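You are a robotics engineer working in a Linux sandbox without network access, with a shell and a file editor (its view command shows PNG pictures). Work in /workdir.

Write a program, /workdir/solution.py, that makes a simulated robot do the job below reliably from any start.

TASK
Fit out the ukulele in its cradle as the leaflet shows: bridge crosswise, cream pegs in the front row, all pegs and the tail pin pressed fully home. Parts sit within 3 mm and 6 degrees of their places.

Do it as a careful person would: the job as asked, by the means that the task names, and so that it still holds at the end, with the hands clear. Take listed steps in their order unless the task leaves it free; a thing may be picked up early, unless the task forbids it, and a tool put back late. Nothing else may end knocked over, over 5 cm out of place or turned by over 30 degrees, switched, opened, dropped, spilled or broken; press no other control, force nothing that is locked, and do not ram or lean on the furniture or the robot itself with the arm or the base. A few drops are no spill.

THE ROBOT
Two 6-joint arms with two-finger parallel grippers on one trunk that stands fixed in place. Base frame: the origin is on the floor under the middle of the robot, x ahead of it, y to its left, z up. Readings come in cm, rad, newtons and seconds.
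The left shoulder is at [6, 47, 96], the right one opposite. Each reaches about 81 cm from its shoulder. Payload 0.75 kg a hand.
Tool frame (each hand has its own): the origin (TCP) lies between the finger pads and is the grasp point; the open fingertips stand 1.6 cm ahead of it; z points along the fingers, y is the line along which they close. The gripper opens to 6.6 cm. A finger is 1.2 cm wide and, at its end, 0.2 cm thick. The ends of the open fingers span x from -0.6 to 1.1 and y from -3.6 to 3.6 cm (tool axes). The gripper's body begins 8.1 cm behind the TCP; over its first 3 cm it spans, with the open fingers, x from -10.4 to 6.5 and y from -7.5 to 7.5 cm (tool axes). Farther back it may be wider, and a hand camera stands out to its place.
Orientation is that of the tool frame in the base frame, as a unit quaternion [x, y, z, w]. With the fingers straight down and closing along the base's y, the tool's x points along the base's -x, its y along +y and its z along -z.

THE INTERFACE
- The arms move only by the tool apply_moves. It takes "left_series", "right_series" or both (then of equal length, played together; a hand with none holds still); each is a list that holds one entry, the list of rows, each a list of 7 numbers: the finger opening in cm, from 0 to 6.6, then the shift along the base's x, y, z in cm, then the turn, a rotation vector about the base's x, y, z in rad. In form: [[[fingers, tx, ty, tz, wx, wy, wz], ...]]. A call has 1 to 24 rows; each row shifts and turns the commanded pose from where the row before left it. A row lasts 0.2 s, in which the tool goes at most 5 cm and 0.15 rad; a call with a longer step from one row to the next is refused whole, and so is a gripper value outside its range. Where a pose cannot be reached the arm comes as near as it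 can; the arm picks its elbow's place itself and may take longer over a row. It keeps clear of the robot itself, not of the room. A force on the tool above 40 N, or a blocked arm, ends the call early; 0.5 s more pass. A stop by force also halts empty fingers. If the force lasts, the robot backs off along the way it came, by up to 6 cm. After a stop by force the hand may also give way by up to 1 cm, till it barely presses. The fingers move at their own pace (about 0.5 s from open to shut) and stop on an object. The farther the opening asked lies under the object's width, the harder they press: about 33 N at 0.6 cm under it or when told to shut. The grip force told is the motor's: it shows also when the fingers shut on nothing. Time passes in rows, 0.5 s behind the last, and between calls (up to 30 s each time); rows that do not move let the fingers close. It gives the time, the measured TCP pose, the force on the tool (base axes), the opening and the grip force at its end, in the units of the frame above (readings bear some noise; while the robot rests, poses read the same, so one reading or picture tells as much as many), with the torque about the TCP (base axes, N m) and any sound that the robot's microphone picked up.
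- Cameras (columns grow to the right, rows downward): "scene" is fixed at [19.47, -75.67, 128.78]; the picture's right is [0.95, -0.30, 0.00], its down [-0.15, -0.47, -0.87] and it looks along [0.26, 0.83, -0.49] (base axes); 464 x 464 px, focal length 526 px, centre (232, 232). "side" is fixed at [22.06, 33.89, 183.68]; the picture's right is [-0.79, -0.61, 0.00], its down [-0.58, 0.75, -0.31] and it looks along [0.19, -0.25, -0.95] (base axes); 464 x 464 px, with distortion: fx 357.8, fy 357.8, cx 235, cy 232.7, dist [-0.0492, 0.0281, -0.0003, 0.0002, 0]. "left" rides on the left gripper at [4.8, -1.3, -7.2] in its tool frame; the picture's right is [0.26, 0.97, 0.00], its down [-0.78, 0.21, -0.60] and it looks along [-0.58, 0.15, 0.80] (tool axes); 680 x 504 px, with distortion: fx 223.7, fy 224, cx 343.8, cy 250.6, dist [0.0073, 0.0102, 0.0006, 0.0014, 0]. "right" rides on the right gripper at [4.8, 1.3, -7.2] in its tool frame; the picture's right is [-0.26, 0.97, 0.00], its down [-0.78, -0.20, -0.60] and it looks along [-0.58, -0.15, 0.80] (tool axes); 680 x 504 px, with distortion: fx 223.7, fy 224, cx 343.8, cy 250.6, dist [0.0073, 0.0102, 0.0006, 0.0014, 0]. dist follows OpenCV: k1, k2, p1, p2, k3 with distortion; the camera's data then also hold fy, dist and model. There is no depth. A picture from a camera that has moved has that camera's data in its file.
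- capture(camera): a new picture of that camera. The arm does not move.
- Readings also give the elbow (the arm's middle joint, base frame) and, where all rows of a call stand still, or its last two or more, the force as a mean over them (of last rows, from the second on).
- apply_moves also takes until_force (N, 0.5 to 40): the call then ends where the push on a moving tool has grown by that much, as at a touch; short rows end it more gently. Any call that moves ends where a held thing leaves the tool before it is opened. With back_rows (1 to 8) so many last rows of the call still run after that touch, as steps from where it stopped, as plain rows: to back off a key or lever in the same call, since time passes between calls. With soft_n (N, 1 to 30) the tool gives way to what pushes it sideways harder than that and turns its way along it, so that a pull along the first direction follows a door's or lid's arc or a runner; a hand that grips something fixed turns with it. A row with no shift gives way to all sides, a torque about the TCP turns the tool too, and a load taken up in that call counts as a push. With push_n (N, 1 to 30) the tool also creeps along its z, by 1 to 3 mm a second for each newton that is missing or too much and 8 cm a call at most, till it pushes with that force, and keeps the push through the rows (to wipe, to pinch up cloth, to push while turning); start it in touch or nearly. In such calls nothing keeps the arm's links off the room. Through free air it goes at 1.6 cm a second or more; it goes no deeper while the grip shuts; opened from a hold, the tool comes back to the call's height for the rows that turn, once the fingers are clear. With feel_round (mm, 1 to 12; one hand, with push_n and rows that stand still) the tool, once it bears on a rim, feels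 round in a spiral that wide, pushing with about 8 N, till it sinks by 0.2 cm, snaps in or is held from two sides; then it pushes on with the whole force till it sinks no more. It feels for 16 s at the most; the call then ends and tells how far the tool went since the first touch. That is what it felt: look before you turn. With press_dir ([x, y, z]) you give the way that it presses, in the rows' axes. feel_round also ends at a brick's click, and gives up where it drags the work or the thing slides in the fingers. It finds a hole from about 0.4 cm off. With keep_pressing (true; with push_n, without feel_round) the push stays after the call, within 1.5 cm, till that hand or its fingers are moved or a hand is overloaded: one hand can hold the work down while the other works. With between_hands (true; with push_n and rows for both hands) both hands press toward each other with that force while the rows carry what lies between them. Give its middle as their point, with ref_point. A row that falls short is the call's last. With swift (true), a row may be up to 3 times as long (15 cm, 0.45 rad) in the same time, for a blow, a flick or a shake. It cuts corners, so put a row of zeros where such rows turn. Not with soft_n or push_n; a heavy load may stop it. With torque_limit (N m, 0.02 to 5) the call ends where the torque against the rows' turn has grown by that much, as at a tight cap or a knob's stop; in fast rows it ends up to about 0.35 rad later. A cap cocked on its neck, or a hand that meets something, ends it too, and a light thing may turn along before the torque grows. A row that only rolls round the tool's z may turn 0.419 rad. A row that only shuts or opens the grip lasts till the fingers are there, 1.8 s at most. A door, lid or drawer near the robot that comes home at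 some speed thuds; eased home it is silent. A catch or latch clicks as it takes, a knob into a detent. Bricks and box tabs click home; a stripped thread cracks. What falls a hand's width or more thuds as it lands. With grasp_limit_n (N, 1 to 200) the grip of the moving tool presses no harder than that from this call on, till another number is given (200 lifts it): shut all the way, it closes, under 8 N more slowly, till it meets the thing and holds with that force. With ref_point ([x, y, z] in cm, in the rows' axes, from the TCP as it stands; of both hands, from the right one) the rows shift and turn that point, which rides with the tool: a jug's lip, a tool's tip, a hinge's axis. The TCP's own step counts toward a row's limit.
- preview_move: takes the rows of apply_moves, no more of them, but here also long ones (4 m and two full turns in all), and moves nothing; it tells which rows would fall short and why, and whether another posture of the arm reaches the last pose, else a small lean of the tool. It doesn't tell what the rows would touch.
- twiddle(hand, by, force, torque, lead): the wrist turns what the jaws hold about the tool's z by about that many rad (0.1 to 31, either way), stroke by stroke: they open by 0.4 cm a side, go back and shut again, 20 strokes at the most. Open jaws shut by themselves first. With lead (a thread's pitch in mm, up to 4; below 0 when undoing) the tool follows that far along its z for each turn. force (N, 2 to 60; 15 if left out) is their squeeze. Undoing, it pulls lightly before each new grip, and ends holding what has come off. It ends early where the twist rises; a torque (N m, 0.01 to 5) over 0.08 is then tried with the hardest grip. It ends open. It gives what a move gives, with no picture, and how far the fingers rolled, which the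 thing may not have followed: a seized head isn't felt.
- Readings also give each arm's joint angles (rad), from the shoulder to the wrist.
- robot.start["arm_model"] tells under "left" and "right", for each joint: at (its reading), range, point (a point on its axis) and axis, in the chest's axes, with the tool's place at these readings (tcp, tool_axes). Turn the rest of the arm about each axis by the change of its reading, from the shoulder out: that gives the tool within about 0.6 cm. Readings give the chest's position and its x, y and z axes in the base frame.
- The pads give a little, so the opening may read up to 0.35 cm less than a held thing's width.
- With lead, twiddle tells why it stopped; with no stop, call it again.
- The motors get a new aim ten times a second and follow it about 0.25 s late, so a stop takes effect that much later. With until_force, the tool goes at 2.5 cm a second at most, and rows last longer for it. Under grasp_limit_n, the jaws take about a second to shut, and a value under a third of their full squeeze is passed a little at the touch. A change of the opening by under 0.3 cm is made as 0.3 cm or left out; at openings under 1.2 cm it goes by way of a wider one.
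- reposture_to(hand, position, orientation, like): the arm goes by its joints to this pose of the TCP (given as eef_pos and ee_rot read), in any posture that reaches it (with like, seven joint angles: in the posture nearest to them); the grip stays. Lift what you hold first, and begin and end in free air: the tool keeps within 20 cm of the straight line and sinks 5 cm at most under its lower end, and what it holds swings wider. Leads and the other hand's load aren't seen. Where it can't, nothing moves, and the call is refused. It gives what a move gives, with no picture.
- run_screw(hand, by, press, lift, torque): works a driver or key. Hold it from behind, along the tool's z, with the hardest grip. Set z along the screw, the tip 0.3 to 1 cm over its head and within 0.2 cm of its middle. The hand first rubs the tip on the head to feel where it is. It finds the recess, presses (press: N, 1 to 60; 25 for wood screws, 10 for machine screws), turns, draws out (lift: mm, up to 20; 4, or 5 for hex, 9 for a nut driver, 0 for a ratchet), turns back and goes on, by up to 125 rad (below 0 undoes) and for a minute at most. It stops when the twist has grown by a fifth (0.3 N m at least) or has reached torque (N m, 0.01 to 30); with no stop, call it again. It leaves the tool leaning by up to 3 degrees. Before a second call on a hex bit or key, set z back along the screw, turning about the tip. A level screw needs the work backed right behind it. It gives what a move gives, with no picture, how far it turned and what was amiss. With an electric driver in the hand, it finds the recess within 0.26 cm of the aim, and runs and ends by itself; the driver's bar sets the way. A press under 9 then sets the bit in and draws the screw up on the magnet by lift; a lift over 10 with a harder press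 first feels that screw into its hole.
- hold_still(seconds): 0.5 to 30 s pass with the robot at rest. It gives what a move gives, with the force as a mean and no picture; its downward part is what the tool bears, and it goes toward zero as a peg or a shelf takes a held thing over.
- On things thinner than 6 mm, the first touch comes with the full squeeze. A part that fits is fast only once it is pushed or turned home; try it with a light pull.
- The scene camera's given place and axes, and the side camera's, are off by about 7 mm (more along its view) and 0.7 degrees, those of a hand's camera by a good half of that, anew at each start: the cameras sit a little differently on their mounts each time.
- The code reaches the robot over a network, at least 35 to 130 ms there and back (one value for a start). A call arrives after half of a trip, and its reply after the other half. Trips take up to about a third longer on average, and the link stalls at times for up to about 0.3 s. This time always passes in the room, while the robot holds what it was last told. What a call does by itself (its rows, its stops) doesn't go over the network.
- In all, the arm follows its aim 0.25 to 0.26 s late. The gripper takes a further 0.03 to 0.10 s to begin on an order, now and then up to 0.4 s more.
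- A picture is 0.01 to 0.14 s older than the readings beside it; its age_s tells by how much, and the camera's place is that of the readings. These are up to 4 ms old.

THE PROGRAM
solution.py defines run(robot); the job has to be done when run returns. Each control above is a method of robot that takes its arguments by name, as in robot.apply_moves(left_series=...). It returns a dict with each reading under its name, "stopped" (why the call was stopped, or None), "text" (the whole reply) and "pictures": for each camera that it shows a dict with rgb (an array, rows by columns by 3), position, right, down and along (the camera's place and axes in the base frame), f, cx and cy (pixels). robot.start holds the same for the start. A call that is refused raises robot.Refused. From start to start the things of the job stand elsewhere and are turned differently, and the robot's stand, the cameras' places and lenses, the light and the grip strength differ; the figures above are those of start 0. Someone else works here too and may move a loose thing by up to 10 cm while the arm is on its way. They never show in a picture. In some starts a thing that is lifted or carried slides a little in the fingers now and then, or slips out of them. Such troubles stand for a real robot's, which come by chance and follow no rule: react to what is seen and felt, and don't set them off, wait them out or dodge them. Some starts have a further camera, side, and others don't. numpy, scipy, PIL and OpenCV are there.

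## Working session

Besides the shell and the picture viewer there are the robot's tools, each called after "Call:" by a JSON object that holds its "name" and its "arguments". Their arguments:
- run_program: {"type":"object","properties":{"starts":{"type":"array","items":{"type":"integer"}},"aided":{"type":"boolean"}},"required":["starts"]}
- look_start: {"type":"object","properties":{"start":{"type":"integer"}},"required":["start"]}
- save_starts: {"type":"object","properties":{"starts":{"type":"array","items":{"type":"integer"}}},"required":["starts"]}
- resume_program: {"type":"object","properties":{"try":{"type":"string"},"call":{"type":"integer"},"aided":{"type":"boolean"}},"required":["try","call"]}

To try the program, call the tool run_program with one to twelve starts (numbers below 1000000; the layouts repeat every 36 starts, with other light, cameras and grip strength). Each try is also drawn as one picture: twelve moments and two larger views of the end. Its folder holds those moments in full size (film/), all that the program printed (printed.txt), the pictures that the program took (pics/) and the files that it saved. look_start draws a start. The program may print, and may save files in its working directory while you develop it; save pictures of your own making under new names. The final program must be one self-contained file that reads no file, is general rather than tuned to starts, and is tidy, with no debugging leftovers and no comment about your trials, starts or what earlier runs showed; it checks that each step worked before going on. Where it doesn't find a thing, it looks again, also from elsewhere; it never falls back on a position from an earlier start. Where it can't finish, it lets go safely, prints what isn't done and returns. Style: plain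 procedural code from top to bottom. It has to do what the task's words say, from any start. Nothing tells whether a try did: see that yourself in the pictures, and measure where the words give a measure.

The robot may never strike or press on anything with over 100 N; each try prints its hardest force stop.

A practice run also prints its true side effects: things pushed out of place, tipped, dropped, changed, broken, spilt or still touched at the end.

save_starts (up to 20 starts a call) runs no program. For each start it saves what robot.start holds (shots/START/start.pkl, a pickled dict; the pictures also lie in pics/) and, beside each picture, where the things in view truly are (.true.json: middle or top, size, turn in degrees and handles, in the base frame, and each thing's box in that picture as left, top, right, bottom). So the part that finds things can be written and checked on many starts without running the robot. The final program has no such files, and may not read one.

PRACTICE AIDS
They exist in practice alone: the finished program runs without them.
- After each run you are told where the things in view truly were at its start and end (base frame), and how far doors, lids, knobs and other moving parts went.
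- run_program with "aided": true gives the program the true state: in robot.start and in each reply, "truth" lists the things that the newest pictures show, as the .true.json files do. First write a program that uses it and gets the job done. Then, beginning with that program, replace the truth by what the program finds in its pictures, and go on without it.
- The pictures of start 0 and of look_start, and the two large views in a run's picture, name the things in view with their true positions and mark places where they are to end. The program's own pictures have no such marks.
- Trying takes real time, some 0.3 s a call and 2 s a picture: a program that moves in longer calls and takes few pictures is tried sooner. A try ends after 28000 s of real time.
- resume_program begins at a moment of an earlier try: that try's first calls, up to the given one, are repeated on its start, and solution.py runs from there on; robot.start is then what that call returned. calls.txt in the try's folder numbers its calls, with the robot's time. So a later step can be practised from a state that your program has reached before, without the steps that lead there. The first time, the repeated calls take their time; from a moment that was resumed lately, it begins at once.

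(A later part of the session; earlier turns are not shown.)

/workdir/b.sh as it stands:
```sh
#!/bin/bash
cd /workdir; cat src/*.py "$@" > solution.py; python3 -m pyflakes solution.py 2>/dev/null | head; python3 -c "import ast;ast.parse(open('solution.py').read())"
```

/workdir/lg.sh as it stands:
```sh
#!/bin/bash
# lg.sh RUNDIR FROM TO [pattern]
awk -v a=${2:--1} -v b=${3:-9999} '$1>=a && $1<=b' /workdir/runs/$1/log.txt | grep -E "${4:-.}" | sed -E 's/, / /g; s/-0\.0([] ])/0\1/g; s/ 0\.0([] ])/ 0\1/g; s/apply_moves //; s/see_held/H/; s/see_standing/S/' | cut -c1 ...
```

Call:
{"name": "run_program", "arguments": {"starts": [216,217,218,224,229,232,239,248,249,243]}}

```text
start 216: the program ran to its end; ended at 1195 s after 785 calls; force stops 0; side effects: none; picture: runs/037_start216/film.png
truly, at the start (base frame, cm): round soundboard middle [57.1, 50.2, 74.9], turned 24.0 degrees; cream bone saddle middle [44.0, 43.5, 75.4], turned -90.0 degrees; black string nut middle [44.7, 30.6, 74.9], turned -119.0 degrees; dark fretboard middle [46.8, 6.0, 75.2], turned -92.0 degrees; shell medallion middle [38.5, 27.2, 74.7], turned 134.0 degrees; shell medallion middle [40.4, 20.6, 74.7], turned 155.0 degrees; cream tuning peg middle [42.0, -15.5, 76.3], turned -90.0 degrees; cream tuning peg middle [42.0, -20.5, 76.3], turned -90.0 degrees; cream tuning peg middle [42.0, -25.5, 76.3], turned -90.0 degrees; cream tuning peg middle [42.0, -30.5, 76.3], turned -90.0 degrees; black tuning peg middle [47.5, -15.5, 76.3], turned -90.0 degrees; black tuning peg middle [47.5, -20.5, 76.3], turned -90.0 degrees; black tuning peg middle [47.5, -25.5, 76.3], turned -90.0 degrees; black tuning peg middle [47.5, -30.5, 76.3], turned -90.0 degrees; brass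 tail pin middle [44.7, -35.5, 76.0], turned -90.0 degrees; ukulele body middle [61.0, 4.3, 76.9], turned -90.0 degrees
truly, at the end (base frame, cm): round soundboard middle [61.2, 22.5, 78.1], turned 91.0 degrees; cream bone saddle middle [61.2, 22.5, 79.2], turned -89.0 degrees; black string nut middle [61.0, -9.3, 78.1], turned 90.0 degrees; dark fretboard middle [61.0, 1.5, 78.2], turned -90.0 degrees; shell medallion middle [58.4, 14.1, 77.9], turned 59.0 degrees; shell medallion middle [63.9, 14.0, 77.9], turned 92.0 degrees; cream tuning peg middle [58.7, -13.0, 78.4], turned -150.0 degrees; cream tuning peg middle [58.7, -15.9, 78.4], turned -136.0 degrees; cream tuning peg middle [58.6, -19.0, 78.4], turned 179.0 degrees; cream tuning peg middle [58.7, -21.9, 78.4], turned 0.0 degrees; black tuning peg middle [63.3, -13.0, 78.4], turned -46.0 degrees; black tuning peg middle [63.3, -16.0, 78.4], turned -45.0 degrees; black tuning peg middle [63.3, -19.0, 78.3], turned -136.0 degrees; black tuning peg middle [63.2, -22.0, 78.4], turned -150.0 degrees; brass tail pin middle [61.2, 30.8, 78.0], turned -119.0 degrees
The ukulele is fitted out.
182 looks 785 calls 1195 s; wall 1551

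start 217: the program ran to its end; ended at 1224 s after 824 calls; force stops 0; side effects: none; picture: runs/037_start217/film.png
truly, at the start (base frame, cm): round soundboard middle [65.4, 49.2, 74.9], turned 21.0 degrees; cream bone saddle middle [44.0, 43.5, 75.4], turned -90.0 degrees; black string nut middle [38.1, 28.9, 74.9], turned -16.0 degrees; dark fretboard middle [44.1, 11.0, 75.1], turned -86.0 degrees; shell medallion middle [54.6, 41.8, 74.7], turned 31.0 degrees; shell medallion middle [48.2, 48.1, 74.7], turned -58.0 degrees; cream tuning peg middle [42.0, -15.5, 76.3], turned -90.0 degrees; cream tuning peg middle [42.0, -20.5, 76.3], turned -90.0 degrees; cream tuning peg middle [42.0, -25.5, 76.3], turned -90.0 degrees; cream tuning peg middle [42.0, -30.5, 76.3], turned -90.0 degrees; black tuning peg middle [47.5, -15.5, 76.3], turned -90.0 degrees; black tuning peg middle [47.5, -20.5, 76.3], turned -90.0 degrees; black tuning peg middle [47.5, -25.5, 76.3], turned -90.0 degrees; black tuning peg middle [47.5, -30.5, 76.3], turned -90.0 degrees; brass tail pin middle [44.7, -35.5, 76.0], turned -90.0 degrees; ukulele body middle [61.0, 4.3, 76.9], turned -90.0 degrees
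truly, at the end (base frame, cm): round soundboard middle [61.2, 22.4, 78.1], turned -88.0 degrees; cream bone saddle middle [61.3, 22.4, 79.2], turned -88.0 degrees; black string nut middle [60.9, -9.4, 78.1], turned -90.0 degrees; dark fretboard middle [61.0, 1.4, 78.2], turned -91.0 degrees; shell medallion middle [58.5, 13.9, 77.9], turned -45.0 degrees; shell medallion middle [63.9, 13.9, 77.9], turned -152.0 degrees; cream tuning peg middle [58.6, -13.1, 78.4], turned -166.0 degrees; cream tuning peg middle [58.6, -16.0, 78.4], turned -134.0 degrees; cream tuning peg middle [58.5, -19.1, 78.4], turned -137.0 degrees; cream tuning peg middle [58.5, -22.1, 78.4], turned -1.0 degrees; black tuning peg middle [63.2, -13.1, 78.4], turned -151.0 degrees; black tuning peg middle [63.2, -16.1, 78.4], turned -46.0 degrees; black tuning peg middle [63.1, -19.1, 78.4], turned -135.0 degrees; black tuning peg middle [63.1, -22.1, 78.4], turned -15.0 degrees; brass tail pin middle [61.2, 30.7, 78.0], turned 43.0 degrees
The ukulele is fitted out.
199 looks 824 calls 1224 s; wall 1646

start 218: the program ran to its end; ended at 1113 s after 692 calls; force stops 1, the hardest at 40 N; side effects: none; picture: runs/037_start218/film.png
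truly, at the start (base frame, cm): round soundboard middle [56.2, 44.7, 74.9], turned -178.0 degrees; cream bone saddle middle [44.0, 43.5, 75.4], turned -90.0 degrees; black string nut middle [45.6, 32.1, 74.9], turned 87.0 degrees; dark fretboard middle [41.1, 3.0, 75.1], turned -93.0 degrees; shell medallion middle [41.7, 27.1, 74.7], turned -163.0 degrees; shell medallion middle [45.4, 52.0, 74.7], turned -44.0 degrees; cream tuning peg middle [42.0, -15.5, 76.3], turned -90.0 degrees; cream tuning peg middle [42.0, -20.5, 76.3], turned -90.0 degrees; cream tuning peg middle [42.0, -25.5, 76.3], turned -90.0 degrees; cream tuning peg middle [42.0, -30.5, 76.3], turned -90.0 degrees; black tuning peg middle [47.5, -15.5, 76.3], turned -90.0 degrees; black tuning peg middle [47.5, -20.5, 76.3], turned -90.0 degrees; black tuning peg middle [47.5, -25.5, 76.3], turned -90.0 degrees; black tuning peg middle [47.5, -30.5, 76.3], turned -90.0 degrees; brass tail pin middle [44.7, -35.5, 76.0], turned -90.0 degrees; ukulele body middle [61.0, 4.3, 76.9], turned -90.0 degrees
truly, at the end (base frame, cm): round soundboard middle [61.0, 22.5, 78.1], turned -91.0 degrees; cream bone saddle middle [61.0, 22.5, 79.3], turned -91.0 degrees; black string nut middle [61.0, -9.3, 78.1], turned 90.0 degrees; dark fretboard middle [60.9, 1.4, 78.2], turned -90.0 degrees; shell medallion middle [63.7, 14.0, 77.9], turned 119.0 degrees; shell medallion middle [58.3, 14.0, 77.9], turned -151.0 degrees; cream tuning peg middle [58.7, -13.0, 78.4], turned -133.0 degrees; cream tuning peg middle [58.7, -16.0, 78.4], turned -136.0 degrees; cream tuning peg middle [58.7, -19.0, 78.4], turned -31.0 degrees; cream tuning peg middle [58.7, -22.0, 78.4], turned -137.0 degrees; black tuning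 peg middle [63.3, -13.0, 78.4], turned -135.0 degrees; black tuning peg middle [63.3, -16.0, 78.5], turned -155.0 degrees; black tuning peg middle [63.3, -19.0, 78.5], turned -31.0 degrees; black tuning peg middle [63.3, -22.0, 78.4], turned -120.0 degrees; brass tail pin middle [60.9, 30.8, 78.0], turned -77.0 degrees
The ukulele is fitted out.
172 looks 692 calls 1113 s; wall 1435

start 224: the program ran to its end; ended at 1137 s after 724 calls; force stops 0; side effects: none; picture: runs/037_start224/film.png
truly, at the start (base frame, cm): round soundboard middle [63.7, 47.2, 74.9], turned 161.0 degrees; cream bone saddle middle [44.0, 43.5, 75.4], turned -90.0 degrees; black string nut middle [40.6, 26.8, 74.9], turned 179.0 degrees; dark fretboard middle [44.1, -0.6, 75.2], turned -83.0 degrees; shell medallion middle [37.3, 40.3, 74.7], turned 129.0 degrees; shell medallion middle [46.3, 23.5, 74.7], turned -115.0 degrees; cream tuning peg middle [42.0, -15.5, 76.3], turned -90.0 degrees; cream tuning peg middle [42.0, -20.5, 76.3], turned -90.0 degrees; cream tuning peg middle [42.0, -25.5, 76.3], turned -90.0 degrees; cream tuning peg middle [42.0, -30.5, 76.3], turned -90.0 degrees; black tuning peg middle [47.5, -15.5, 76.3], turned -90.0 degrees; black tuning peg middle [47.5, -20.5, 76.3], turned -90.0 degrees; black tuning peg middle [47.5, -25.5, 76.3], turned -90.0 degrees; black tuning peg middle [47.5, -30.5, 76.3], turned -90.0 degrees; brass tail pin middle [44.7, -35.5, 76.0], turned -90.0 degrees; ukulele body middle [61.0, 4.3, 76.9], turned -90.0 degrees
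truly, at the end (base frame, cm): round soundboard middle [61.2, 22.4, 78.1], turned 91.0 degrees; cream bone saddle middle [61.2, 22.4, 79.3], turned -89.0 degrees; black string nut middle [60.9, -9.4, 78.1], turned 90.0 degrees; dark fretboard middle [61.0, 1.4, 78.3], turned -90.0 degrees; shell medallion middle [58.3, 13.9, 77.9], turned -166.0 degrees; shell medallion middle [63.7, 14.0, 77.9], turned 135.0 degrees; cream tuning peg middle [58.6, -13.0, 78.4], turned -151.0 degrees; cream tuning peg middle [58.5, -16.0, 78.4], turned -153.0 degrees; cream tuning peg middle [58.5, -19.0, 78.3], turned -149.0 degrees; cream tuning peg middle [58.5, -22.0, 78.4], turned -150.0 degrees; black tuning peg middle [63.2, -13.1, 78.4], turned -45.0 degrees; black tuning peg middle [63.1, -16.1, 78.4], turned -30.0 degrees; black tuning peg middle [63.1, -19.1, 78.4], turned -121.0 degrees; black tuning peg middle [63.1, -22.1, 78.4], turned -121.0 degrees; brass tail pin middle [61.2, 30.7, 78.0], turned 177.0 degrees
The ukulele is fitted out.
179 looks 724 calls 1137 s; wall 1459

start 229: the program ran to its end; ended at 1293 s after 814 calls; force stops 0; side effects: none; picture: runs/037_start229/film.png
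truly, at the start (base frame, cm): round soundboard middle [66.3, 46.6, 74.9], turned -100.0 degrees; cream bone saddle middle [44.0, 43.5, 75.4], turned -90.0 degrees; black string nut middle [51.2, 43.3, 74.9], turned 60.0 degrees; dark fretboard middle [47.3, 1.8, 75.0], turned -100.0 degrees; shell medallion middle [52.2, 53.8, 74.7], turned -113.0 degrees; shell medallion middle [40.5, 21.6, 74.7], turned 61.0 degrees; cream tuning peg middle [42.0, -15.5, 76.3], turned -90.0 degrees; cream tuning peg middle [42.0, -20.5, 76.3], turned -90.0 degrees; cream tuning peg middle [42.0, -25.5, 76.3], turned -90.0 degrees; cream tuning peg middle [42.0, -30.5, 76.3], turned -90.0 degrees; black tuning peg middle [47.5, -15.5, 76.3], turned -90.0 degrees; black tuning peg middle [47.5, -20.5, 76.3], turned -90.0 degrees; black tuning peg middle [47.5, -25.5, 76.3], turned -90.0 degrees; black tuning peg middle [47.5, -30.5, 76.3], turned -90.0 degrees; brass tail pin middle [44.7, -35.5, 76.0], turned -90.0 degrees
truly, at the end (base frame, cm): round soundboard middle [61.2, 22.4, 78.1], turned -89.0 degrees; cream bone saddle middle [61.3, 22.4, 79.2], turned -89.0 degrees; black string nut middle [61.0, -9.4, 78.1], turned -90.0 degrees; dark fretboard middle [61.0, 1.4, 78.2], turned -90.0 degrees; shell medallion middle [58.4, 13.9, 77.9], turned 150.0 degrees; shell medallion middle [63.9, 14.0, 77.9], turned 150.0 degrees; cream tuning peg middle [58.6, -13.0, 78.4], turned -128.0 degrees; cream tuning peg middle [58.5, -16.0, 78.4], turned -123.0 degrees; cream tuning peg middle [58.6, -19.0, 78.4], turned -17.0 degrees; cream tuning peg middle [58.6, -22.0, 78.4], turned -1.0 degrees; black tuning peg middle [63.2, -13.0, 78.3], turned -31.0 degrees; black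 tuning peg middle [63.2, -16.0, 78.4], turned -31.0 degrees; black tuning peg middle [63.2, -19.0, 78.4], turned -121.0 degrees; black tuning peg middle [63.1, -22.0, 78.4], turned -44.0 degrees; brass tail pin middle [61.2, 30.8, 78.0], turned -172.0 degrees
The ukulele is fitted out.
189 looks 814 calls 1293 s; wall 1691

start 232: the program ran to its end; ended at 1235 s after 781 calls; force stops 0; side effects: none; picture: runs/037_start232/film.png
truly, at the start (base frame, cm): round soundboard middle [63.8, 42.1, 74.9], turned -91.0 degrees; cream bone saddle middle [44.0, 43.5, 75.4], turned -90.0 degrees; black string nut middle [38.6, 20.5, 74.9], turned 175.0 degrees; dark fretboard middle [42.9, 6.2, 75.2], turned -94.0 degrees; shell medallion middle [49.3, 15.1, 74.7], turned 93.0 degrees; shell medallion middle [43.4, 24.3, 74.7], turned -150.0 degrees; cream tuning peg middle [42.0, -15.5, 76.3], turned -90.0 degrees; cream tuning peg middle [42.0, -20.5, 76.3], turned -90.0 degrees; cream tuning peg middle [42.0, -25.5, 76.3], turned -90.0 degrees; cream tuning peg middle [42.0, -30.5, 76.3], turned -90.0 degrees; black tuning peg middle [47.5, -15.5, 76.3], turned -90.0 degrees; black tuning peg middle [47.5, -20.5, 76.3], turned -90.0 degrees; black tuning peg middle [47.5, -25.5, 76.3], turned -90.0 degrees; black tuning peg middle [47.5, -30.5, 76.3], turned -90.0 degrees; brass tail pin middle [44.8, -35.5, 76.0], turned -90.0 degrees; ukulele body middle [61.0, 4.3, 76.9], turned -90.0 degrees
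truly, at the end (base frame, cm): round soundboard middle [61.0, 22.4, 78.1], turned -89.0 degrees; cream bone saddle middle [61.1, 22.5, 79.2], turned -89.0 degrees; black string nut middle [60.9, -9.3, 78.1], turned 90.0 degrees; dark fretboard middle [61.0, 1.4, 78.3], turned -90.0 degrees; shell medallion middle [63.7, 14.0, 77.9], turned 47.0 degrees; shell medallion middle [58.2, 14.0, 77.9], turned -90.0 degrees; cream tuning peg middle [58.6, -13.0, 78.4], turned -46.0 degrees; cream tuning peg middle [58.6, -16.0, 78.4], turned -135.0 degrees; cream tuning peg middle [58.6, -19.0, 78.4], turned -13.0 degrees; cream tuning peg middle [58.6, -22.0, 78.3], turned 0.0 degrees; black tuning peg middle [63.2, -13.0, 78.4], turned -45.0 degrees; black tuning peg middle [63.2, -16.0, 78.4], turned -45.0 degrees; black tuning peg middle [63.2, -19.0, 78.3], turned -135.0 degrees; black tuning peg middle [63.2, -22.0, 78.4], turned -46.0 degrees; brass tail pin middle [61.0, 30.8, 78.0], turned -23.0 degrees
The ukulele is fitted out.
183 looks 781 calls 1235 s; wall 1615

start 239: the program ran to its end; ended at 1140 s after 722 calls; force stops 0; side effects: none; picture: runs/037_start239/film.png
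truly, at the start (base frame, cm): round soundboard middle [66.5, 45.1, 74.9], turned -33.0 degrees; cream bone saddle middle [44.0, 43.5, 75.4], turned -90.0 degrees; black string nut middle [47.4, 50.7, 74.9], turned -1.0 degrees; dark fretboard middle [43.2, 6.3, 75.2], turned -82.0 degrees; shell medallion middle [45.3, 30.2, 74.7], turned -36.0 degrees; shell medallion middle [44.6, -9.8, 74.7], turned -68.0 degrees; cream tuning peg middle [42.0, -15.5, 76.3], turned -90.0 degrees; cream tuning peg middle [42.0, -20.5, 76.3], turned -90.0 degrees; cream tuning peg middle [42.0, -25.5, 76.3], turned -90.0 degrees; cream tuning peg middle [42.0, -30.5, 76.3], turned -90.0 degrees; black tuning peg middle [47.5, -15.5, 76.3], turned -90.0 degrees; black tuning peg middle [47.5, -20.5, 76.3], turned -90.0 degrees; black tuning peg middle [47.5, -25.5, 76.3], turned -90.0 degrees; black tuning peg middle [47.5, -30.5, 76.3], turned -90.0 degrees; brass tail pin middle [44.8, -35.5, 76.0], turned -90.0 degrees; ukulele body middle [61.0, 4.3, 76.9], turned -90.0 degrees
truly, at the end (base frame, cm): round soundboard middle [61.0, 22.5, 78.1], turned -90.0 degrees; cream bone saddle middle [61.0, 22.5, 79.2], turned -90.0 degrees; black string nut middle [61.0, -9.3, 78.1], turned 90.0 degrees; dark fretboard middle [61.0, 1.5, 78.2], turned -90.0 degrees; shell medallion middle [58.4, 14.0, 77.9], turned -108.0 degrees; shell medallion middle [63.8, 14.1, 77.9], turned -76.0 degrees; cream tuning peg middle [58.7, -12.9, 78.4], turned -166.0 degrees; cream tuning peg middle [58.6, -16.0, 78.4], turned -154.0 degrees; cream tuning peg middle [58.6, -19.0, 78.4], turned 1.0 degrees; cream tuning peg middle [58.7, -21.9, 78.4], turned 1.0 degrees; black tuning peg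 middle [63.3, -13.0, 78.4], turned -45.0 degrees; black tuning peg middle [63.2, -16.0, 78.4], turned -44.0 degrees; black tuning peg middle [63.2, -19.0, 78.4], turned -135.0 degrees; black tuning peg middle [63.2, -22.0, 78.4], turned -135.0 degrees; brass tail pin middle [61.0, 30.8, 78.0], turned 75.0 degrees
The ukulele is fitted out.
180 looks 722 calls 1140 s; wall 1499

start 248: the program ran to its end; ended at 1077 s after 704 calls; force stops 0; side effects: none; picture: runs/037_start248/film.png
truly, at the start (base frame, cm): round soundboard middle [71.2, 44.0, 74.9], turned -123.0 degrees; cream bone saddle middle [44.0, 43.5, 75.4], turned -90.0 degrees; black string nut middle [47.0, 24.9, 74.9], turned -6.0 degrees; dark fretboard middle [44.8, 6.1, 75.2], turned -87.0 degrees; shell medallion middle [39.3, 24.3, 74.7], turned -101.0 degrees; shell medallion middle [37.8, 8.0, 74.7], turned 1.0 degrees; cream tuning peg middle [42.0, -15.5, 76.3], turned -90.0 degrees; cream tuning peg middle [42.0, -20.5, 76.3], turned -90.0 degrees; cream tuning peg middle [42.0, -25.5, 76.3], turned -90.0 degrees; cream tuning peg middle [42.0, -30.5, 76.3], turned -90.0 degrees; black tuning peg middle [47.5, -15.5, 76.3], turned -90.0 degrees; black tuning peg middle [47.5, -20.5, 76.3], turned -90.0 degrees; black tuning peg middle [47.5, -25.5, 76.3], turned -90.0 degrees; black tuning peg middle [47.5, -30.5, 76.3], turned -90.0 degrees; brass tail pin middle [44.7, -35.5, 76.0], turned -90.0 degrees; ukulele body middle [61.0, 4.3, 76.9], turned -90.0 degrees
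truly, at the end (base frame, cm): round soundboard middle [61.0, 22.5, 78.1], turned -89.0 degrees; cream bone saddle middle [61.0, 22.5, 79.2], turned -89.0 degrees; black string nut middle [61.1, -9.3, 78.1], turned -90.0 degrees; dark fretboard middle [61.0, 1.5, 78.2], turned -90.0 degrees; shell medallion middle [58.3, 13.9, 77.9], turned -29.0 degrees; shell medallion middle [63.7, 14.0, 77.9], turned -44.0 degrees; cream tuning peg middle [58.8, -13.0, 78.4], turned -149.0 degrees; cream tuning peg middle [58.8, -16.0, 78.5], turned -30.0 degrees; cream tuning peg middle [58.8, -19.0, 78.4], turned -136.0 degrees; cream tuning peg middle [58.8, -22.0, 78.4], turned -118.0 degrees; black tuning peg middle [63.4, -13.0, 78.4], turned -137.0 degrees; black tuning peg middle [63.4, -16.0, 78.4], turned -154.0 degrees; black tuning peg middle [63.4, -19.0, 78.3], turned -12.0 degrees; black tuning peg middle [63.4, -22.0, 78.4], turned -121.0 degrees; brass tail pin middle [60.9, 30.8, 78.0], turned 59.0 degrees
The ukulele is fitted out.
171 looks 704 calls 1077 s; wall 1371

start 249: the program ran to its end; ended at 1078 s after 701 calls; force stops 0; side effects: none; picture: runs/037_start249/film.png
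truly, at the start (base frame, cm): round soundboard middle [65.4, 46.4, 74.9], turned 117.0 degrees; cream bone saddle middle [44.0, 43.5, 75.4], turned -90.0 degrees; black string nut middle [41.9, 33.5, 74.9], turned 25.0 degrees; dark fretboard middle [42.5, -0.3, 75.2], turned -78.0 degrees; shell medallion middle [45.2, 26.8, 74.7], turned -136.0 degrees; shell medallion middle [52.4, 37.4, 74.7], turned 124.0 degrees; cream tuning peg middle [42.0, -15.5, 76.3], turned -90.0 degrees; cream tuning peg middle [42.0, -20.5, 76.3], turned -90.0 degrees; cream tuning peg middle [42.0, -25.5, 76.3], turned -90.0 degrees; cream tuning peg middle [42.0, -30.5, 76.3], turned -90.0 degrees; black tuning peg middle [47.5, -15.5, 76.3], turned -90.0 degrees; black tuning peg middle [47.5, -20.5, 76.3], turned -90.0 degrees; black tuning peg middle [47.5, -25.5, 76.3], turned -90.0 degrees; black tuning peg middle [47.5, -30.5, 76.3], turned -90.0 degrees; brass tail pin middle [44.7, -35.5, 76.0], turned -90.0 degrees; ukulele body middle [61.0, 4.3, 76.9], turned -90.0 degrees
truly, at the end (base frame, cm): round soundboard middle [61.2, 22.4, 78.1], turned 89.0 degrees; cream bone saddle middle [61.3, 22.4, 79.2], turned -91.0 degrees; black string nut middle [61.0, -9.4, 78.1], turned 90.0 degrees; dark fretboard middle [61.1, 1.4, 78.2], turned -90.0 degrees; shell medallion middle [58.5, 13.9, 77.9], turned -75.0 degrees; shell medallion middle [63.9, 13.9, 77.9], turned 164.0 degrees; cream tuning peg middle [58.6, -13.1, 78.4], turned -44.0 degrees; cream tuning peg middle [58.6, -16.1, 78.4], turned -16.0 degrees; cream tuning peg middle [58.6, -19.0, 78.4], turned -120.0 degrees; cream tuning peg middle [58.6, -22.1, 78.4], turned -15.0 degrees; black tuning peg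 middle [63.2, -13.1, 78.4], turned -45.0 degrees; black tuning peg middle [63.2, -16.1, 78.4], turned -30.0 degrees; black tuning peg middle [63.2, -19.1, 78.4], turned -119.0 degrees; black tuning peg middle [63.2, -22.1, 78.4], turned -11.0 degrees; brass tail pin middle [61.2, 30.7, 78.0], turned 31.0 degrees
The ukulele is fitted out.
169 looks 701 calls 1078 s; wall 1389

start 243: the program ran to its end; ended at 1174 s after 733 calls; force stops 1, the hardest at 40 N; side effects: none; picture: runs/037_start243/film.png
truly, at the start (base frame, cm): round soundboard middle [62.6, 39.1, 74.9], turned -132.0 degrees; cream bone saddle middle [44.0, 38.5, 75.4], turned -90.0 degrees; black string nut middle [37.2, 29.7, 74.9], turned -23.0 degrees; dark fretboard middle [43.2, 2.0, 75.2], turned -111.0 degrees; shell medallion middle [47.9, 22.8, 74.7], turned -126.0 degrees; shell medallion middle [50.9, 46.7, 74.7], turned 142.0 degrees; cream tuning peg middle [42.0, -20.5, 76.3], turned -90.0 degrees; cream tuning peg middle [42.0, -25.5, 76.3], turned -90.0 degrees; cream tuning peg middle [42.0, -30.5, 76.3], turned -90.0 degrees; cream tuning peg middle [42.0, -35.5, 76.3], turned -90.0 degrees; black tuning peg middle [47.5, -20.5, 76.3], turned -90.0 degrees; black tuning peg middle [47.5, -25.5, 76.3], turned -90.0 degrees; black tuning peg middle [47.5, -30.5, 76.3], turned -90.0 degrees; black tuning peg middle [47.5, -35.5, 76.3], turned -90.0 degrees; brass tail pin middle [44.7, -40.5, 76.0], turned -90.0 degrees; ukulele body middle [61.0, -0.7, 76.9], turned -90.0 degrees
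truly, at the end (base frame, cm): round soundboard middle [61.0, 17.4, 78.1], turned -88.0 degrees; cream bone saddle middle [61.0, 17.4, 79.2], turned 92.0 degrees; black string nut middle [61.0, -14.4, 78.1], turned -90.0 degrees; dark fretboard middle [61.0, -3.6, 78.2], turned -90.0 degrees; shell medallion middle [63.7, 9.0, 77.9], turned -44.0 degrees; shell medallion middle [58.4, 9.0, 77.9], turned -179.0 degrees; cream tuning peg middle [58.6, -18.0, 78.4], turned -60.0 degrees; cream tuning peg middle [58.6, -21.0, 78.4], turned -16.0 degrees; cream tuning peg middle [58.6, -24.0, 78.4], turned 14.0 degrees; cream tuning peg middle [58.7, -27.0, 78.4], turned 29.0 degrees; black tuning peg middle [63.3, -18.0, 78.4], turned -46.0 degrees; black tuning peg middle [63.2, -21.0, 78.4], turned -16.0 degrees; black tuning peg middle [63.2, -24.0, 78.4], turned -43.0 degrees; black tuning peg middle [63.2, -27.1, 78.4], turned -1.0 degrees; brass tail pin middle [61.0, 25.8, 78.0], turned -18.0 degrees
The ukulele is fitted out.
182 looks 733 calls 1174 s; wall 1494
```

```bash
cd /workdir; cp -r src src_ctx13a; cat sm.py; python3 sm.py 37
```

```text
import sys,glob,re
for d in sorted(glob.glob('runs/%03d_start*'%int(sys.argv[1]))):
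    out=[];n=dict(t=0,p=0,f=0,r=0,k=0,s=0); ev=[]; first=0
    for l in open(d+'/log.txt'):
        w=l.split()
        if w[1]=='line_up': n['t']+=1
        elif w[1]=='press': n['p']+=1
        elif w[1]=='find': n['f']+=1
        elif w[1]=='set_down': n['r']+=1
        elif w[1]=='pick': n['k']+=1
        elif w[1]=='call':
            if 'stopped' in l: n['s']+=1
            ev+=re.findall('thud|pop|slip|left the',l)[:1]
        elif w[1]=='fit_part':
            m=re.search(r'===== (.*) (True|False)',l); nm=m[1][:3]+(m[1][-1] if m[1][-1].isdigit() else '')
            odd=''.join(f'{k}{v}' for k,v in n.items() if v>(1 if k in 'tk' else 0))
            if odd or ev or m[2]=='False': out.append(f"{nm}@{first}{'' if m[2]=='True' else ' FAIL'} {odd} {','.join(ev)}".strip())
            n=dict.fromkeys(n,0); ev=[]; first=int(w[0])+1
    print(d[5:],'; '.join(out), ('| open @%d '%first+''.join(f'{k}{v}' for k,v in n.items() if v)) if any(n.values()) else '')
037_start216 fre@14 r1k2; nut@29 t2r1k2; tai@56 p1r1k2; bla1@94 p1; bla3@116 p1; bla4@129 p1; cre2@151 p1 
037_start217 sou@0 k3; nut@24 r1k2; tai@49 p1r1k2; med1@71 t3p2k2; bla1@103 p1; bla3@125 p1; cre1@147 p1; cre2@160 p1; cre3@173 p1; cre4@186 p1 
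037_start218 nut@22 r1k2s1; tai@47 p1r1k2; cre1@120 p1; cre2@133 p1; cre3@146 p1; cre4@159 p1 
037_start224 nut@22 t2r1k2; tai@49 p1r1k2; bla1@87 p1; bla2@100 p1; cre2@140 p1; cre3@153 p1; cre4@166 f1k2 
037_start229 fre@14 t2; nut@24 r1k2; tai@49 t6p2r1k2; bla1@102 p1; cre1@141 p1; cre2@154 p1; cre3@167 p1 
037_start232 fre@14 t2; nut@24 r1k2; tai@49 p2r1k2; med1@76 t2; bla3@113 p1; bla4@126 p1; cre1@139 p1; cre4@170 p1 
037_start239 nut@24 f1r1k2; tai@54 p1r1k2; med2@84 p1; bla1@95 p1; cre1@136 p1; cre3@158 p1 
037_start243 nut@22 r1k2; tai@47 p1r1k2; bla3@104 p1; bla4@117 p1; cre1@130 p1; cre2@143 p1; cre3@156 p1s1; cre4@169 p1 
037_start248 nut@22 t2r1k2; tai@49 p1r1k2; bla3@105 p1; cre1@127 p1; cre3@149 p1 
037_start249 nut@22 r1k2; tai@47 p1r1k2; bla4@112 p1; cre1@125 p1; cre2@138 p1 
```

```bash
cd /workdir && ./lg.sh 037_start217 0 16 | grep -v sink; echo; ./lg.sh 037_start217 71 92 | grep -v sink; echo; ./lg.sh 037_start224 166 180 | grep -v sink; echo;  ./lg.sh 037_start229 57 80 | grep -v sink
```

```text
5 survey 15
6 S True [71.72 52.51 74.05] sou 0.67/174 sou 0.93/226 sou 0.99/237
6 pick soundboard False left cost 4.4 w 5.4 tilt 28.12 False
7 S True [75.12 53.76 74.05] sou 0.64/212 sou 0.87/273 sou 0.94/285
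7 pick soundboard False left cost 5.04 w 5.4 tilt 33.12 False
8 S True [75.04 53.81 74.05] uku 0.00/0 sou 0.73/314 sou 0.73/314
9 S True [75.04 53.82 74.05] uku 0.00/0 sou 0.77/348 sou 0.77/348
10 H +0.17 +33.90 h -0.76 -0.57 r -1.3 -0.1 -65.7 F [24 0 -10] w 5.36 [1.23 0 2.29] uku 0.00/0 uku 0.00/0 sou 0.91/330
10 pick soundboard True left cost 8.04 w 5.4 tilt 43.11 False
11 H -0.68 +0.03 h +3.99 +5.40 r +3.0 +7.5 -1.3 F [-29 5 1] w 5.36 [1.24 0 2.28] uku 0.91/349 sou 0.83/317
12 H -0.09 -0.10 h +1.19 +1.68 r +0.7 +2.8 -0.4 F [-8 1 4] w 5.36 [1.23 0 2.28] uku 0.93/559 sou 0.84/324
13 H +0.04 +0.23 h +0.76 +1.16 r +1.0 +2.1 -0.1 F [8 -1 -1] w 5.36 [1.23 0 2.28] uku 0.92/624 sou 0.79/313 sou 0.79/317
13 line_up 5 +0.04 +0.23 h +0.76 +1.16 r +1.0 +2.1 -0.1
14 H +0.08 -0.01 h -0.80 -0.39 r +2.0 +1.4 +0.2 F [-15 5 7] w 5.36 [1.24 0 2.27] uku 0.95/1016 sou 0.67/179 sou 0.73/188
14 push_in 0 +0.08 -0.01 h -0.80 -0.39 r +2.0 +1.4 +0.2
14 enter ----- soundboard True 18
15 inspect soundboard True proud 0.01 +0.04 +0.03 h -0.72 -0.59 r -0.5 -0.6 +1.7 uku 0.92/676 sou 0.77/285 sou 0.79/290
15 fit_part ===== soundboard True 42 calls; now 59 t 111.6 cpu 23.83 wall 151.67
16 S True [44.18 11.46 74.77] uku 0.68/251 fre 0.94/491 fre 0.94/491

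71 S True [47.88 48.5 74.05] uku 0.00/0 med 0.82/128 med 0.82/128
72 S True [47.88 48.5 74.05] uku 0.00/0 med 0.80/130 med 0.80/130
73 H -30.42 +22.08 h -1.21 -1.19 r +0.2 +0.4 0 F [11 -2 -8] w 2.6 [0.89 0 2.24] uku 0.00/0 uku 0.00/0 med 0.87/137
73 pick medallion 1 True left cost 0.94 w 2.8 tilt 28.96 False
74 H -0.43 -0.28 h +5.22 +5.61 r -0.7 +8.1 -0.1 F [-29 14 -1] w 2.6 [0.88 0 2.26] uku 0.93/564 med 0.92/143
75 H +0.15 +0.09 h +1.52 +1.83 r +0.1 +6.3 +0.0 F [3 -2 5] w 2.6 [0.88 0 2.27] uku 0.97/631 med 0.86/134
76 H -0.09 +0.06 h +0.47 +0.76 r +0.2 +6.1 +0.0 F [-25 11 0] w 2.6 [0.88 0 2.27] uku 0.96/669 med 0.81/127
76 line_up 5 -0.09 +0.06 h +0.47 +0.76 r +0.2 +6.1 +0.0
77 H +0.43 -0.02 h +0.10 +0.17 r -1.4 -0.6 +0.0 F [-4 1 6] w 2.62 [0.78 0 2.33] uku 0.96/668 med 0.57/92 med 0.89/138
78 H +0.02 +0.18 h +0.70 +0.98 r +0.3 +5.7 +0.0 F [-13 6 3] w 2.62 [0.77 0 2.33] uku 0.95/658 med 0.87/135
78 line_up 5 +0.02 +0.18 h +0.70 +0.98 r +0.3 +5.7 +0.0
79 H -0.03 +0.01 h -0.42 -0.36 r -1.3 -0.4 +0.0 F [-4 3 12] w 2.62 [0.71 -0.01 2.27] uku 0.95/702 med 0.53/64 med 0.97/122
79 push_in 3 -0.04 -0.11 h -0.40 -0.32 r -1.5 -0.8 +0.0
79 enter ----- medallion 1 True 56
80 inspect medallion 1 True proud 0.3 -0.01 +0.00 h -0.37 -0.30 r -0.2 -1.4 +0.0 uku 0.94/585 med 0.97/133
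82 press 6
83 inspect medallion 1 True proud 0.3 -0.00 -0.02 h -0.38 -0.30 r +0.8 -1.4 0 uku 0.96/590 med 0.98/144
85 press 10
86 inspect medallion 1 True proud 0.27 -0.00 -0.02 h -0.39 -0.33 r +0.5 -1.2 0 uku 0.98/546 med 0.97/133
87 S True [63.63 14.35 77.43] uku 0.98/592 med 0.96/130 med 0.96/130
88 S True [63.63 14.35 77.41] uku 0.97/710 med 0.92/124 med 0.92/124
89 H +0.17 +0.03 h +2.66 +2.73 r -0.2 -1.3 +0.0 F [-4 2 -8] w 2.62 [0.98 0 2.11] uku 0.97/661 med 0.87/139
89 pick medallion 1 True left cost 0.52 w 2.8 tilt 28.98 False
90 H +0.39 -0.06 h +6.00 +6.20 r +0.1 +4.2 +0.1 F [29 -15 -3] w 2.62 [0.98 0.01 2.1] uku 0.97/470 med 0.88/141
91 H -0.05 -0.05 h +1.21 +1.52 r -0.1 +6.4 +0.1 F [7 -4 5] w 2.62 [0.98 0.01 2.11] uku 0.97/641 med 0.80/129 med 0.83/133
92 H -0.05 +0.04 h +0.48 +0.79 r -0.1 +6.4 +0.1 F [23 -13 -6] w 2.62 [0.98 0.01 2.11] uku 0.97/555 med 0.83/133
92 line_up 3 -0.05 +0.04 h +0.48 +0.79 r -0.1 +6.4 +0.1

166 S True [41.8 -30.61 74.45] rac 0.99/296 cre 0.79/31 cre 0.80/35
167 S False None rac 0.88/201 cre 0.18/6 cre 0.18/6
167 pick cream peg 4 False right cost 0.02 w 1.6 tilt 10.02 False
169 find cream peg 4 True [42.93 -28.6 74.45] 0.14
170 S True [42.32 -28.77 74.45] rac 0.98/214 cre 0.72/31 cre 0.73/32
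171 S True [42.3 -28.78 74.45] rac 0.99/260 cre 0.83/48 cre 0.86/50
172 H -17.57 +0.95 h -0.52 -0.52 r +0.8 0 0 F [-1 1 -10] w 1.44 [1.12 0.01 4.25] uku 0.33/16 cre 0.75/35 cre 0.80/37
172 pick cream peg 4 True right cost 0.04 w 1.6 tilt 15.02 False
173 H -1.47 -1.41 h +5.56 +5.57 r +0.4 +1.3 +0.0 F [-20 -9 -1] w 1.44 [1.12 0.01 4.27] uku 0.91/108 cre 0.76/40 cre 0.80/40
174 H +0.21 +0.15 h +1.68 +1.68 r +0.3 -0.1 0 F [4 2 5] w 1.44 [1.12 0.01 4.27] uku 0.77/151 uku 0.78/153 cre 0.83/43
175 H +0.22 +0.03 h +0.73 +0.73 r +0.1 +0.1 +0.0 F [4 2 -7] w 1.44 [1.12 0 4.28] uku 0.69/136 uku 0.72/139 cre 0.85/44
175 line_up 3 +0.22 +0.03 h +0.73 +0.73 r +0.1 +0.1 +0.0
176 H +0.05 +0.00 h -0.34 -0.34 r +0.3 +0.8 +0.0 F [-18 -8 4] w 1.44 [1.11 0 4.29] uku 0.62/95 uku 0.56/101 cre 0.90/36
177 H +0.03 +0.05 h -0.78 -0.78 r -0.1 +0.1 0 F [-8 -4 -3] w 1.44 [1.11 0 4.3] uku 0.39/89 uku 0.48/91 cre 0.90/35
177 call 717 {'heard': 'snap'}
177 push_in 6 -0.02 +0.05 h -1.36 -1.36 r 0 -0.1 -0.0
177 enter ----- cream peg 4 True 18
178 inspect cream peg 4 True proud 0.24 +0.01 +0.01 h -1.13 -1.11 r -0.3 -1.3 +0.0 uku 0.59/106 uku 0.62/108 cre 0.98/50
178 fit_part ===== cream peg 4 True 42 calls; now 722 t 1129.4 cpu 126.02 wall 1452.24

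57 S True [37.84 -4.08 73.97] uku 0.53/81 tai 0.73/68 tai 0.73/68
58 H -12.51 -39.77 h -0.60 -0.59 r -0.2 +1.2 +0.0 F [5 -7 -8] w 1.66 [0.97 0 3.42] uku 0.63/85 tai 0.74/61 tai 0.68/59
58 pick tail pin True left cost 0.01 w 1.8 tilt 14.97 False
59 H +0.13 +0.38 h +5.43 +5.44 r +0.1 -1.8 +0.0 F [-19 3 0] w 1.66 [0.96 0 3.4] uku 0.83/362 tai 0.63/58 tai 0.63/63
60 H +0.09 +0.06 h +1.63 +1.63 r +0.3 -0.1 0 F [2 0 4] w 1.66 [0.96 0 3.39] uku 0.81/351 tai 0.74/73 tai 0.79/78
61 H +0.26 +0.18 h +0.77 +0.77 r -0.2 0 0 F [12 -3 1] w 1.66 [0.96 0 3.38] uku 0.81/347 tai 0.64/66 tai 0.69/65
61 line_up 3 +0.26 +0.18 h +0.77 +0.77 r -0.2 0 -0.0
62 H -0.00 +0.18 h -0.06 -0.06 r +0.0 +0.9 +0.0 F [11 0 10] w 1.66 [0.96 0 3.38] uku 0.80/323 tai 0.68/64 tai 0.78/69
63 H +0.22 +0.23 h +0.73 +0.74 r +0.0 +0.4 +0.0 F [22 -5 -4] w 1.66 [0.98 0 3.38] uku 0.81/338 tai 0.68/64 tai 0.72/68
63 line_up 4 +0.22 +0.23 h +0.73 +0.74 r +0.0 +0.4 +0.0
64 H -0.00 +0.10 h -0.08 -0.07 r +0.2 +1.0 +0.0 F [-8 2 8] w 1.66 [0.99 0 3.37] uku 0.79/326 tai 0.68/63 tai 0.73/67
65 H +0.26 +0.21 h +0.68 +0.68 r +0.1 +0.1 +0.0 F [22 -4 -5] w 1.66 [1.0 0 3.36] uku 0.84/355 tai 0.68/65 tai 0.65/64
65 line_up 4 +0.26 +0.21 h +0.68 +0.68 r +0.1 +0.1 +0.0
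66 H +0.13 -0.00 h -0.09 -0.09 r +0.3 +0.7 +0.0 F [12 -1 7] w 1.66 [1.01 0 3.35] uku 0.85/346 tai 0.65/59 tai 0.75/72
67 H +0.29 +0.27 h +0.74 +0.74 r +0.3 +0.5 +0.0 F [23 -5 -4] w 1.66 [1.03 0 3.34] uku 0.82/359 tai 0.69/64 tai 0.72/71
67 line_up 3 +0.29 +0.27 h +0.74 +0.74 r +0.3 +0.5 +0.0
68 H +0.03 +0.19 h -0.06 -0.05 r +0.5 +1.4 +0.0 F [-19 4 6] w 1.66 [1.05 0 3.32] uku 0.81/337 tai 0.68/65 tai 0.74/72
69 H +0.10 +0.01 h +0.55 +0.55 r +0.2 +0.5 +0.0 F [23 -6 -5] w 1.66 [1.08 0 3.31] uku 0.82/364 tai 0.73/67 tai 0.70/70
69 line_up 3 +0.10 +0.01 h +0.55 +0.55 r +0.2 +0.5 +0.0
70 H -0.13 +0.05 h -0.06 -0.05 r +0.2 +1.1 +0.0 F [-13 3 8] w 1.66 [1.1 0 3.3] uku 0.80/321 tai 0.78/70 tai 0.79/75
71 H +0.52 +0.04 h +0.81 +0.81 r +0.1 +0.1 +0.0 F [-11 3 2] w 1.66 [1.12 0 3.29] uku 0.82/386 tai 0.68/65 tai 0.71/73
71 line_up 5 +0.52 +0.04 h +0.81 +0.81 r +0.1 +0.1 +0.0
72 H +0.10 -0.06 h -0.80 -0.78 r +0.2 +1.9 +0.0 F [-11 2 3] w 1.66 [1.13 0 3.28] uku 0.81/349 tai 0.80/67
73 H +0.13 -0.04 h -1.31 -1.31 r +0.1 +0.0 +0.0 F [-9 1 -2] w 1.66 [1.14 -0.01 3.28] uku 0.78/299 tai 0.72/62 tai 0.71/62
74 H +0.00 +0.00 h -1.33 -1.32 r -0.2 -0.4 +0.0 F [13 -2 -2] w 1.66 [1.13 -0.01 3.28] uku 0.79/293 tai 0.68/59 tai 0.71/63
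74 push_in 8 +0.00 +0.00 h -1.33 -1.32 r -0.2 -0.4 +0.0
74 enter ----- tail pin True 83
75 inspect tail pin True proud 0.02 -0.00 +0.01 h -1.33 -1.33 r +0.0 +0.7 +0.0 uku 0.83/443 tai 0.84/80
79 press 19
80 inspect tail pin True proud 0.2 +0.00 +0.00 h -1.15 -1.15 r +0.0 -0.4 +0.0 uku 0.90/662 tai 0.97/82
```

```bash
cd /workdir && cat src/15_kinematics.py; cat src/*.py | awk 'length>140' | wc -l;  cat src/*.py | awk 'length>120' | wc -l; cat src/*.py | wc -l; python3 -m pyflakes --version; python3 -m black --version; python3 -m pycodestyle --version
```

```text
# ---------------------------------------------------------------- arm kinematics

TURNING = [0, 1, 3, 4, 5, 6]
WRIST_AXES = np.array([[0.0, 0.0, 1.0], [0.0, 1.0, 0.0], [-1.0, 0.0, 0.0]])


def about(axis, angles):
    return turn(np.multiply.outer(angles, np.eye(3)[axis]))


def links_of(start, hand):
    """Lengths and joint limits of an arm, from the robot's own model."""
    model = start["arm_model"][hand]
    points, at = np.array(model["point"]), np.array(model["at"])
    upper, ahead = points[3] - points[1], np.cross(model["axis"][1], UP)
    return dict(shoulder=points[1] + start["chest position"], upper=np.linalg.norm(upper),
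                rest=np.arctan2(upper[2], upper @ ahead) + at[1], fore=np.linalg.norm(points[5] - points[3]),
                hand=np.linalg.norm(model["tcp"] - points[5]), sense=model["axis"][0][2], limits=np.array(model["range"])[TURNING])


def skeleton(links, q):
    """The tool's pose, and a point and the direction of each joint's axis."""
    s = links["sense"]
    waist = about(2, s * q[0])
    fore = waist @ about(1, q[1] + q[2] - np.pi / 2) @ about(0, s * q[3])
    hand = fore @ about(1, q[4]) @ about(0, s * q[5])
    elbow = links["shoulder"] + links["upper"] * (waist @ about(1, q[1] - links["rest"]))[:, 0]
    wrist = elbow + links["fore"] * fore[:, 0]
    points = np.array([links["shoulder"], links["shoulder"], elbow, wrist, wrist, wrist])
    axes = np.array([s * UP, waist[:, 1], waist[:, 1], s * fore[:, 0], fore[:, 1], s * hand[:, 0]])
    return pose(wrist + links["hand"] * hand[:, 0], hand @ WRIST_AXES), points, axes


def tool_at(links, q):
    return skeleton(links, q)[0]


def within_reach(links, q, bend):
    """The joints inside their limits, the hand drawn in till the elbow has that bend at least."""
    q = q + max(0, bend - q[2]) * np.array([0, -0.5, 1, 0, -0.5, 0])
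    return np.clip(q, links["limits"][:, 0] + 0.04, links["limits"][:, 1] - 0.04)


def joints_for(links, T):
    """Joint angles, elbow up, for one tool pose or a stack of them. Out of reach the elbow comes out straight."""
    s, a, b = links["sense"], links["upper"], links["fore"]
    wrist = T[..., :3, 3] - links["hand"] * T[..., :3, 2] - links["shoulder"]
    far = np.linalg.norm(wrist, axis=-1)
    bearing, rise = np.arctan2(wrist[..., 1], wrist[..., 0]), np.arcsin(wrist[..., 2] / far)
    upper = rise + np.arccos(np.clip((a * a + far * far - b * b) / (2 * a * far), -1, 1))
    fore = rise - np.arccos(np.clip((b * b + far * far - a * a) / (2 * b * far), -1, 1))
    M = np.swapaxes(about(2, bearing) @ about(1, -fore), -1, -2) @ T[..., :3, :3] @ WRIST_AXES.T
    shoulder = links["rest"] - upper
    return np.stack([s * bearing, shoulder, np.pi / 2 - fore - shoulder, s * np.arctan2(M[..., 1, 0], -M[..., 2, 0]),
                     np.arccos(np.clip(M[..., 0, 0], -1, 1)), s * np.arctan2(M[..., 0, 1], M[..., 0, 2])], -1)


23
113
1819
python3.13: No module named pyflakes
python3.13: No module named black
python3.13: No module named pycodestyle
```

```bash
cd /workdir && wc -l src/*.py; cat > lint.py <<'E'
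import ast,builtins,sys,collections
src=open('solution.py').read(); tree=ast.parse(src)
loads=collections.Counter(n.id for n in ast.walk(tree) if isinstance(n,ast.Name) and isinstance(n.ctx,ast.Load))
top=[]
for n in tree.body:
    if isinstance(n,ast.FunctionDef): top.append(n.name)
    elif isinstance(n,ast.Assign): top+=[x.id for t in n.targets for x in ast.walk(t) if isinstance(x,ast.Name)]
    elif isinstance(n,(ast.Import,ast.ImportFrom)): top+=[a.asname or a.name for a in n.names]
print('unused',[t for t in top if not loads[t] and t!='run'],'twice',[t for t,c in collections.Counter(top).items() if c>1])
for f in tree.body:
    if isinstance(f,ast.FunctionDef):
        st={x.id for x in ast.walk(f) if isinstance(x,ast.Name) and isinstance(x.ctx,ast.Store)}|{a.arg for x in ast.walk(f) if isinstance(x,ast.arguments) for a in x.args+x.kwonlyargs+[b for b in (x.vararg,x.kwarg) if b]}|{x.name for x in ast.walk(f) if isinstance(x,(ast.FunctionDef,ast.ExceptHandler)) and x is not f}
        ld={x.id for x in ast.walk(f) if isinstance(x,ast.Name) and isinstance(x.ctx,ast.Load)}
        if st-ld-{'_',None}: print(f.name,'unused',st-ld-{'_',None})
        if ld-st-set(top)-set(dir(builtins)): print(f.name,'UNDEFINED',ld-st-set(top)-set(dir(builtins)))
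        if st&set(top): print(f.name,'shadows',st&set(top))
print('long',[(i+1,len(l)) for i,l in enumerate(src.split('\n')) if len(l)>140], len(src.split('\n')),'lines')
E
./b.sh; python3 lint.py; awk 'length>140 {print FILENAME":"FNR": "$0}' src/*.py
```

```text
    6 src/00_head.py
   74 src/10_geom.py
   57 src/15_kinematics.py
   67 src/20_shapes.py
  276 src/30_vision.py
  137 src/35_things.py
  262 src/40_scene.py
  194 src/50_arm.py
  152 src/60_plan.py
  107 src/70_survey.py
  395 src/75_hands.py
   92 src/80_job.py
 1819 total
unused ['from_pixels', 'WAIST', 'ROLL'] twice []
cast shadows {'enter'}
edge_samples shadows {'outward'}
find_edges shadows {'outward', 'worth'}
guesses shadows {'apart'}
follow shadows {'run'}
find unused {'k'}
long [(144, 156), (147, 155), (225, 143), (449, 149), (501, 148), (524, 162), (531, 156), (590, 152), (596, 155), (599, 157), (602, 152), (604, 157), (606, 171), (789, 173), (808, 141), (859, 147), (902, 141), (1106, 153), (1250, 145), (1455, 144), (1523, 150), (1674, 158), (1725, 142)] 1820 lines
src/20_shapes.py:7:     "orange": [[(0.46, 0.72), (-0.75, -0.03), (-0.62, 0.35)], [(0.34, 0.50), (-0.03, 0.20), (-0.10, 0.70)], [(0.54, 0.72), (-0.75, -0.20), (-1.90, -0.60)]],
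src/20_shapes.py:10:     "brown": [[(0.30, 0.62), (-0.35, 0.15), (-1.50, -0.35)], [(0.28, 0.45), (0.00, 0.25), (-0.80, -0.08)], [(0.50, 0.72), (-0.62, -0.20), (-2.40, -1.35)]],
src/30_vision.py:21:     green = (2 * log[:, 1] - log[:, 0] - log[:, 2] > 0.25) & (log[:, 1] > log[:, 0] + 0.03) & (few[:, 1] > 0.35 * np.percentile(few[:, 1], 80))
src/30_vision.py:245:     return dict(pose=T, cov=np.linalg.inv(information)[:6, :6], share=np.average(good, weights=s["weight"]) / form["showing"], count=int(good.sum()))
src/35_things.py:21:              marks(circle(0.43, 0, TAIL_HOLE, 16), 0, 0.85, "ink", "orange"), marks(oblong(3.66, 0.87, 0, NUT_SLOT), 0, 0.85, "ink", "orange", 0.5),
src/35_things.py:44:     return shape([lathe([(0.3, 0), (0.4, 0.15), (0.4, 1.35)], paint, 0.2), lathe([(0.68, 1.35), (0.68, 1.56)], paint), lathe([(0.36, 1.56), (0.36, 2.39)], paint),
src/35_things.py:51:                  [marks(circle(radius), z, 0.8, "brass", "brass", 0.6, wall) for radius, z, wall in ((0.6, 3.18, 0), (0.9, 2.87, 1), (0.9, 1.96, 1))], 0.82)
src/35_things.py:110: PUSH_FIT = dict(LOOSE_FIT, lies=[(0, 15), (83, 360), (180, 15)], alike=15, foot=at_height(circle(0.3, n=8), 0), depth=1.35, cants=[(0, 0)], lead=(0, 0),
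src/35_things.py:116:     "soundboard": dict(LOOSE_FIT, form=soundboard_shape(), lies=[(0, 180)], alike=180, foot=at_height(circle(5), 0), cants=[(1.8, 1.8)], lead=(0.25, 0.25),
src/35_things.py:119:                       foot=np.array([[0, 6.65, 0], [0, -6.35, 0]]), depth=0.9, cants=[(0, 0), (-5, 0), (-10, 0)], lead=(0.03, 0.03), bearing=0.4, entry=0.19,
src/35_things.py:122:     "nut": dict(SLOT_FIT, form=shape([prism(oblong(3.6, 0.8), 0, 1.8, "ebony")]), foot=at_height(oblong(3.6, 0.8), 0), cants=[(4, 4)], lead=(0.4, 0.13),
src/35_things.py:124:     "saddle": dict(SLOT_FIT, form=shape([prism(oblong(4.4, 0.4), 0, 1.9, "cream")]), foot=at_height(oblong(4.4, 0.4), 0), cants=[(3.5, 6)], lead=(0.4, 0.12),
src/35_things.py:126:     "medallion": dict(LOOSE_FIT, form=medallion_shape(), lies=[(0, 60), (90, 360), (180, 15)], alike=15, foot=at_height(circle(1.4), 0), cants=[(6, 6)], lead=(0.25, 0.25),
src/40_scene.py:172:         rows = np.flatnonzero(in_frame(view, pixels) & (ahead[:, 2] > 3) & (np.linalg.norm(ahead, axis=1) < np.minimum(45 + size, 3 * (view["pose"][2, 3] - middles[:, 2]))))
src/40_scene.py:191:             if score > 0.8 and len(best) < most and all(np.linalg.norm(d[:3]) > 1 + size / 25 or np.linalg.norm(d[3:]) > 0.7 for d in apart):
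src/40_scene.py:242:     shown = [len(edge_samples(view, [(thing["form"], place_of(thing))], others, 2.5)["pixels"]) for others in (in_the_way(world, view, thing), ())]
src/50_arm.py:23:     arm = add_thing(world, hand, links=links, q=q, aim=q, lags=LAGS.copy(), lag_cov=LAG_DOUBT[..., None] ** 2 * np.eye(2), opening=WIDE_OPEN,
src/60_plan.py:33:         excess = [(0.95 - q[..., 2]) / 0.3, (0.6 - q[..., 2]) / 0.08, (0.7 - q[..., 4]) / 0.3, (0.3 - q[..., 4]) / 0.04, (np.abs(q[..., 3]) - 0.7) / 0.7,
src/70_survey.py:25:     """Enters what stands in a holder, which is turned whichever way round the picture bears out. A part that was taken out may lie elsewhere."""
src/75_hands.py:123:     return heights.max() + max(-part["depth"] - heights.min(), 0) + max(short, 0) / 2 < -part["entry"] and off_seat(part) < 0.24 + part["entry"]
src/75_hands.py:191:     """Pushes straight down toward the goal, and eases off. A cocked peg jams, so till something snaps the wrist rocks to and fro by those degrees."""
src/75_hands.py:342:     bare, margin = (lookup(paint_map(view, PAINT["table"]), project(view, spots[:, None] + probes), cv2.BORDER_CONSTANT).mean(1) for probes in (rings, ahead))
src/75_hands.py:393:         set_down(world, part, [goal for spot in spots for tip, _ in part["lies"][:2] for goal in resting(part, spot, tip, range(0, 360, 45))])
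```

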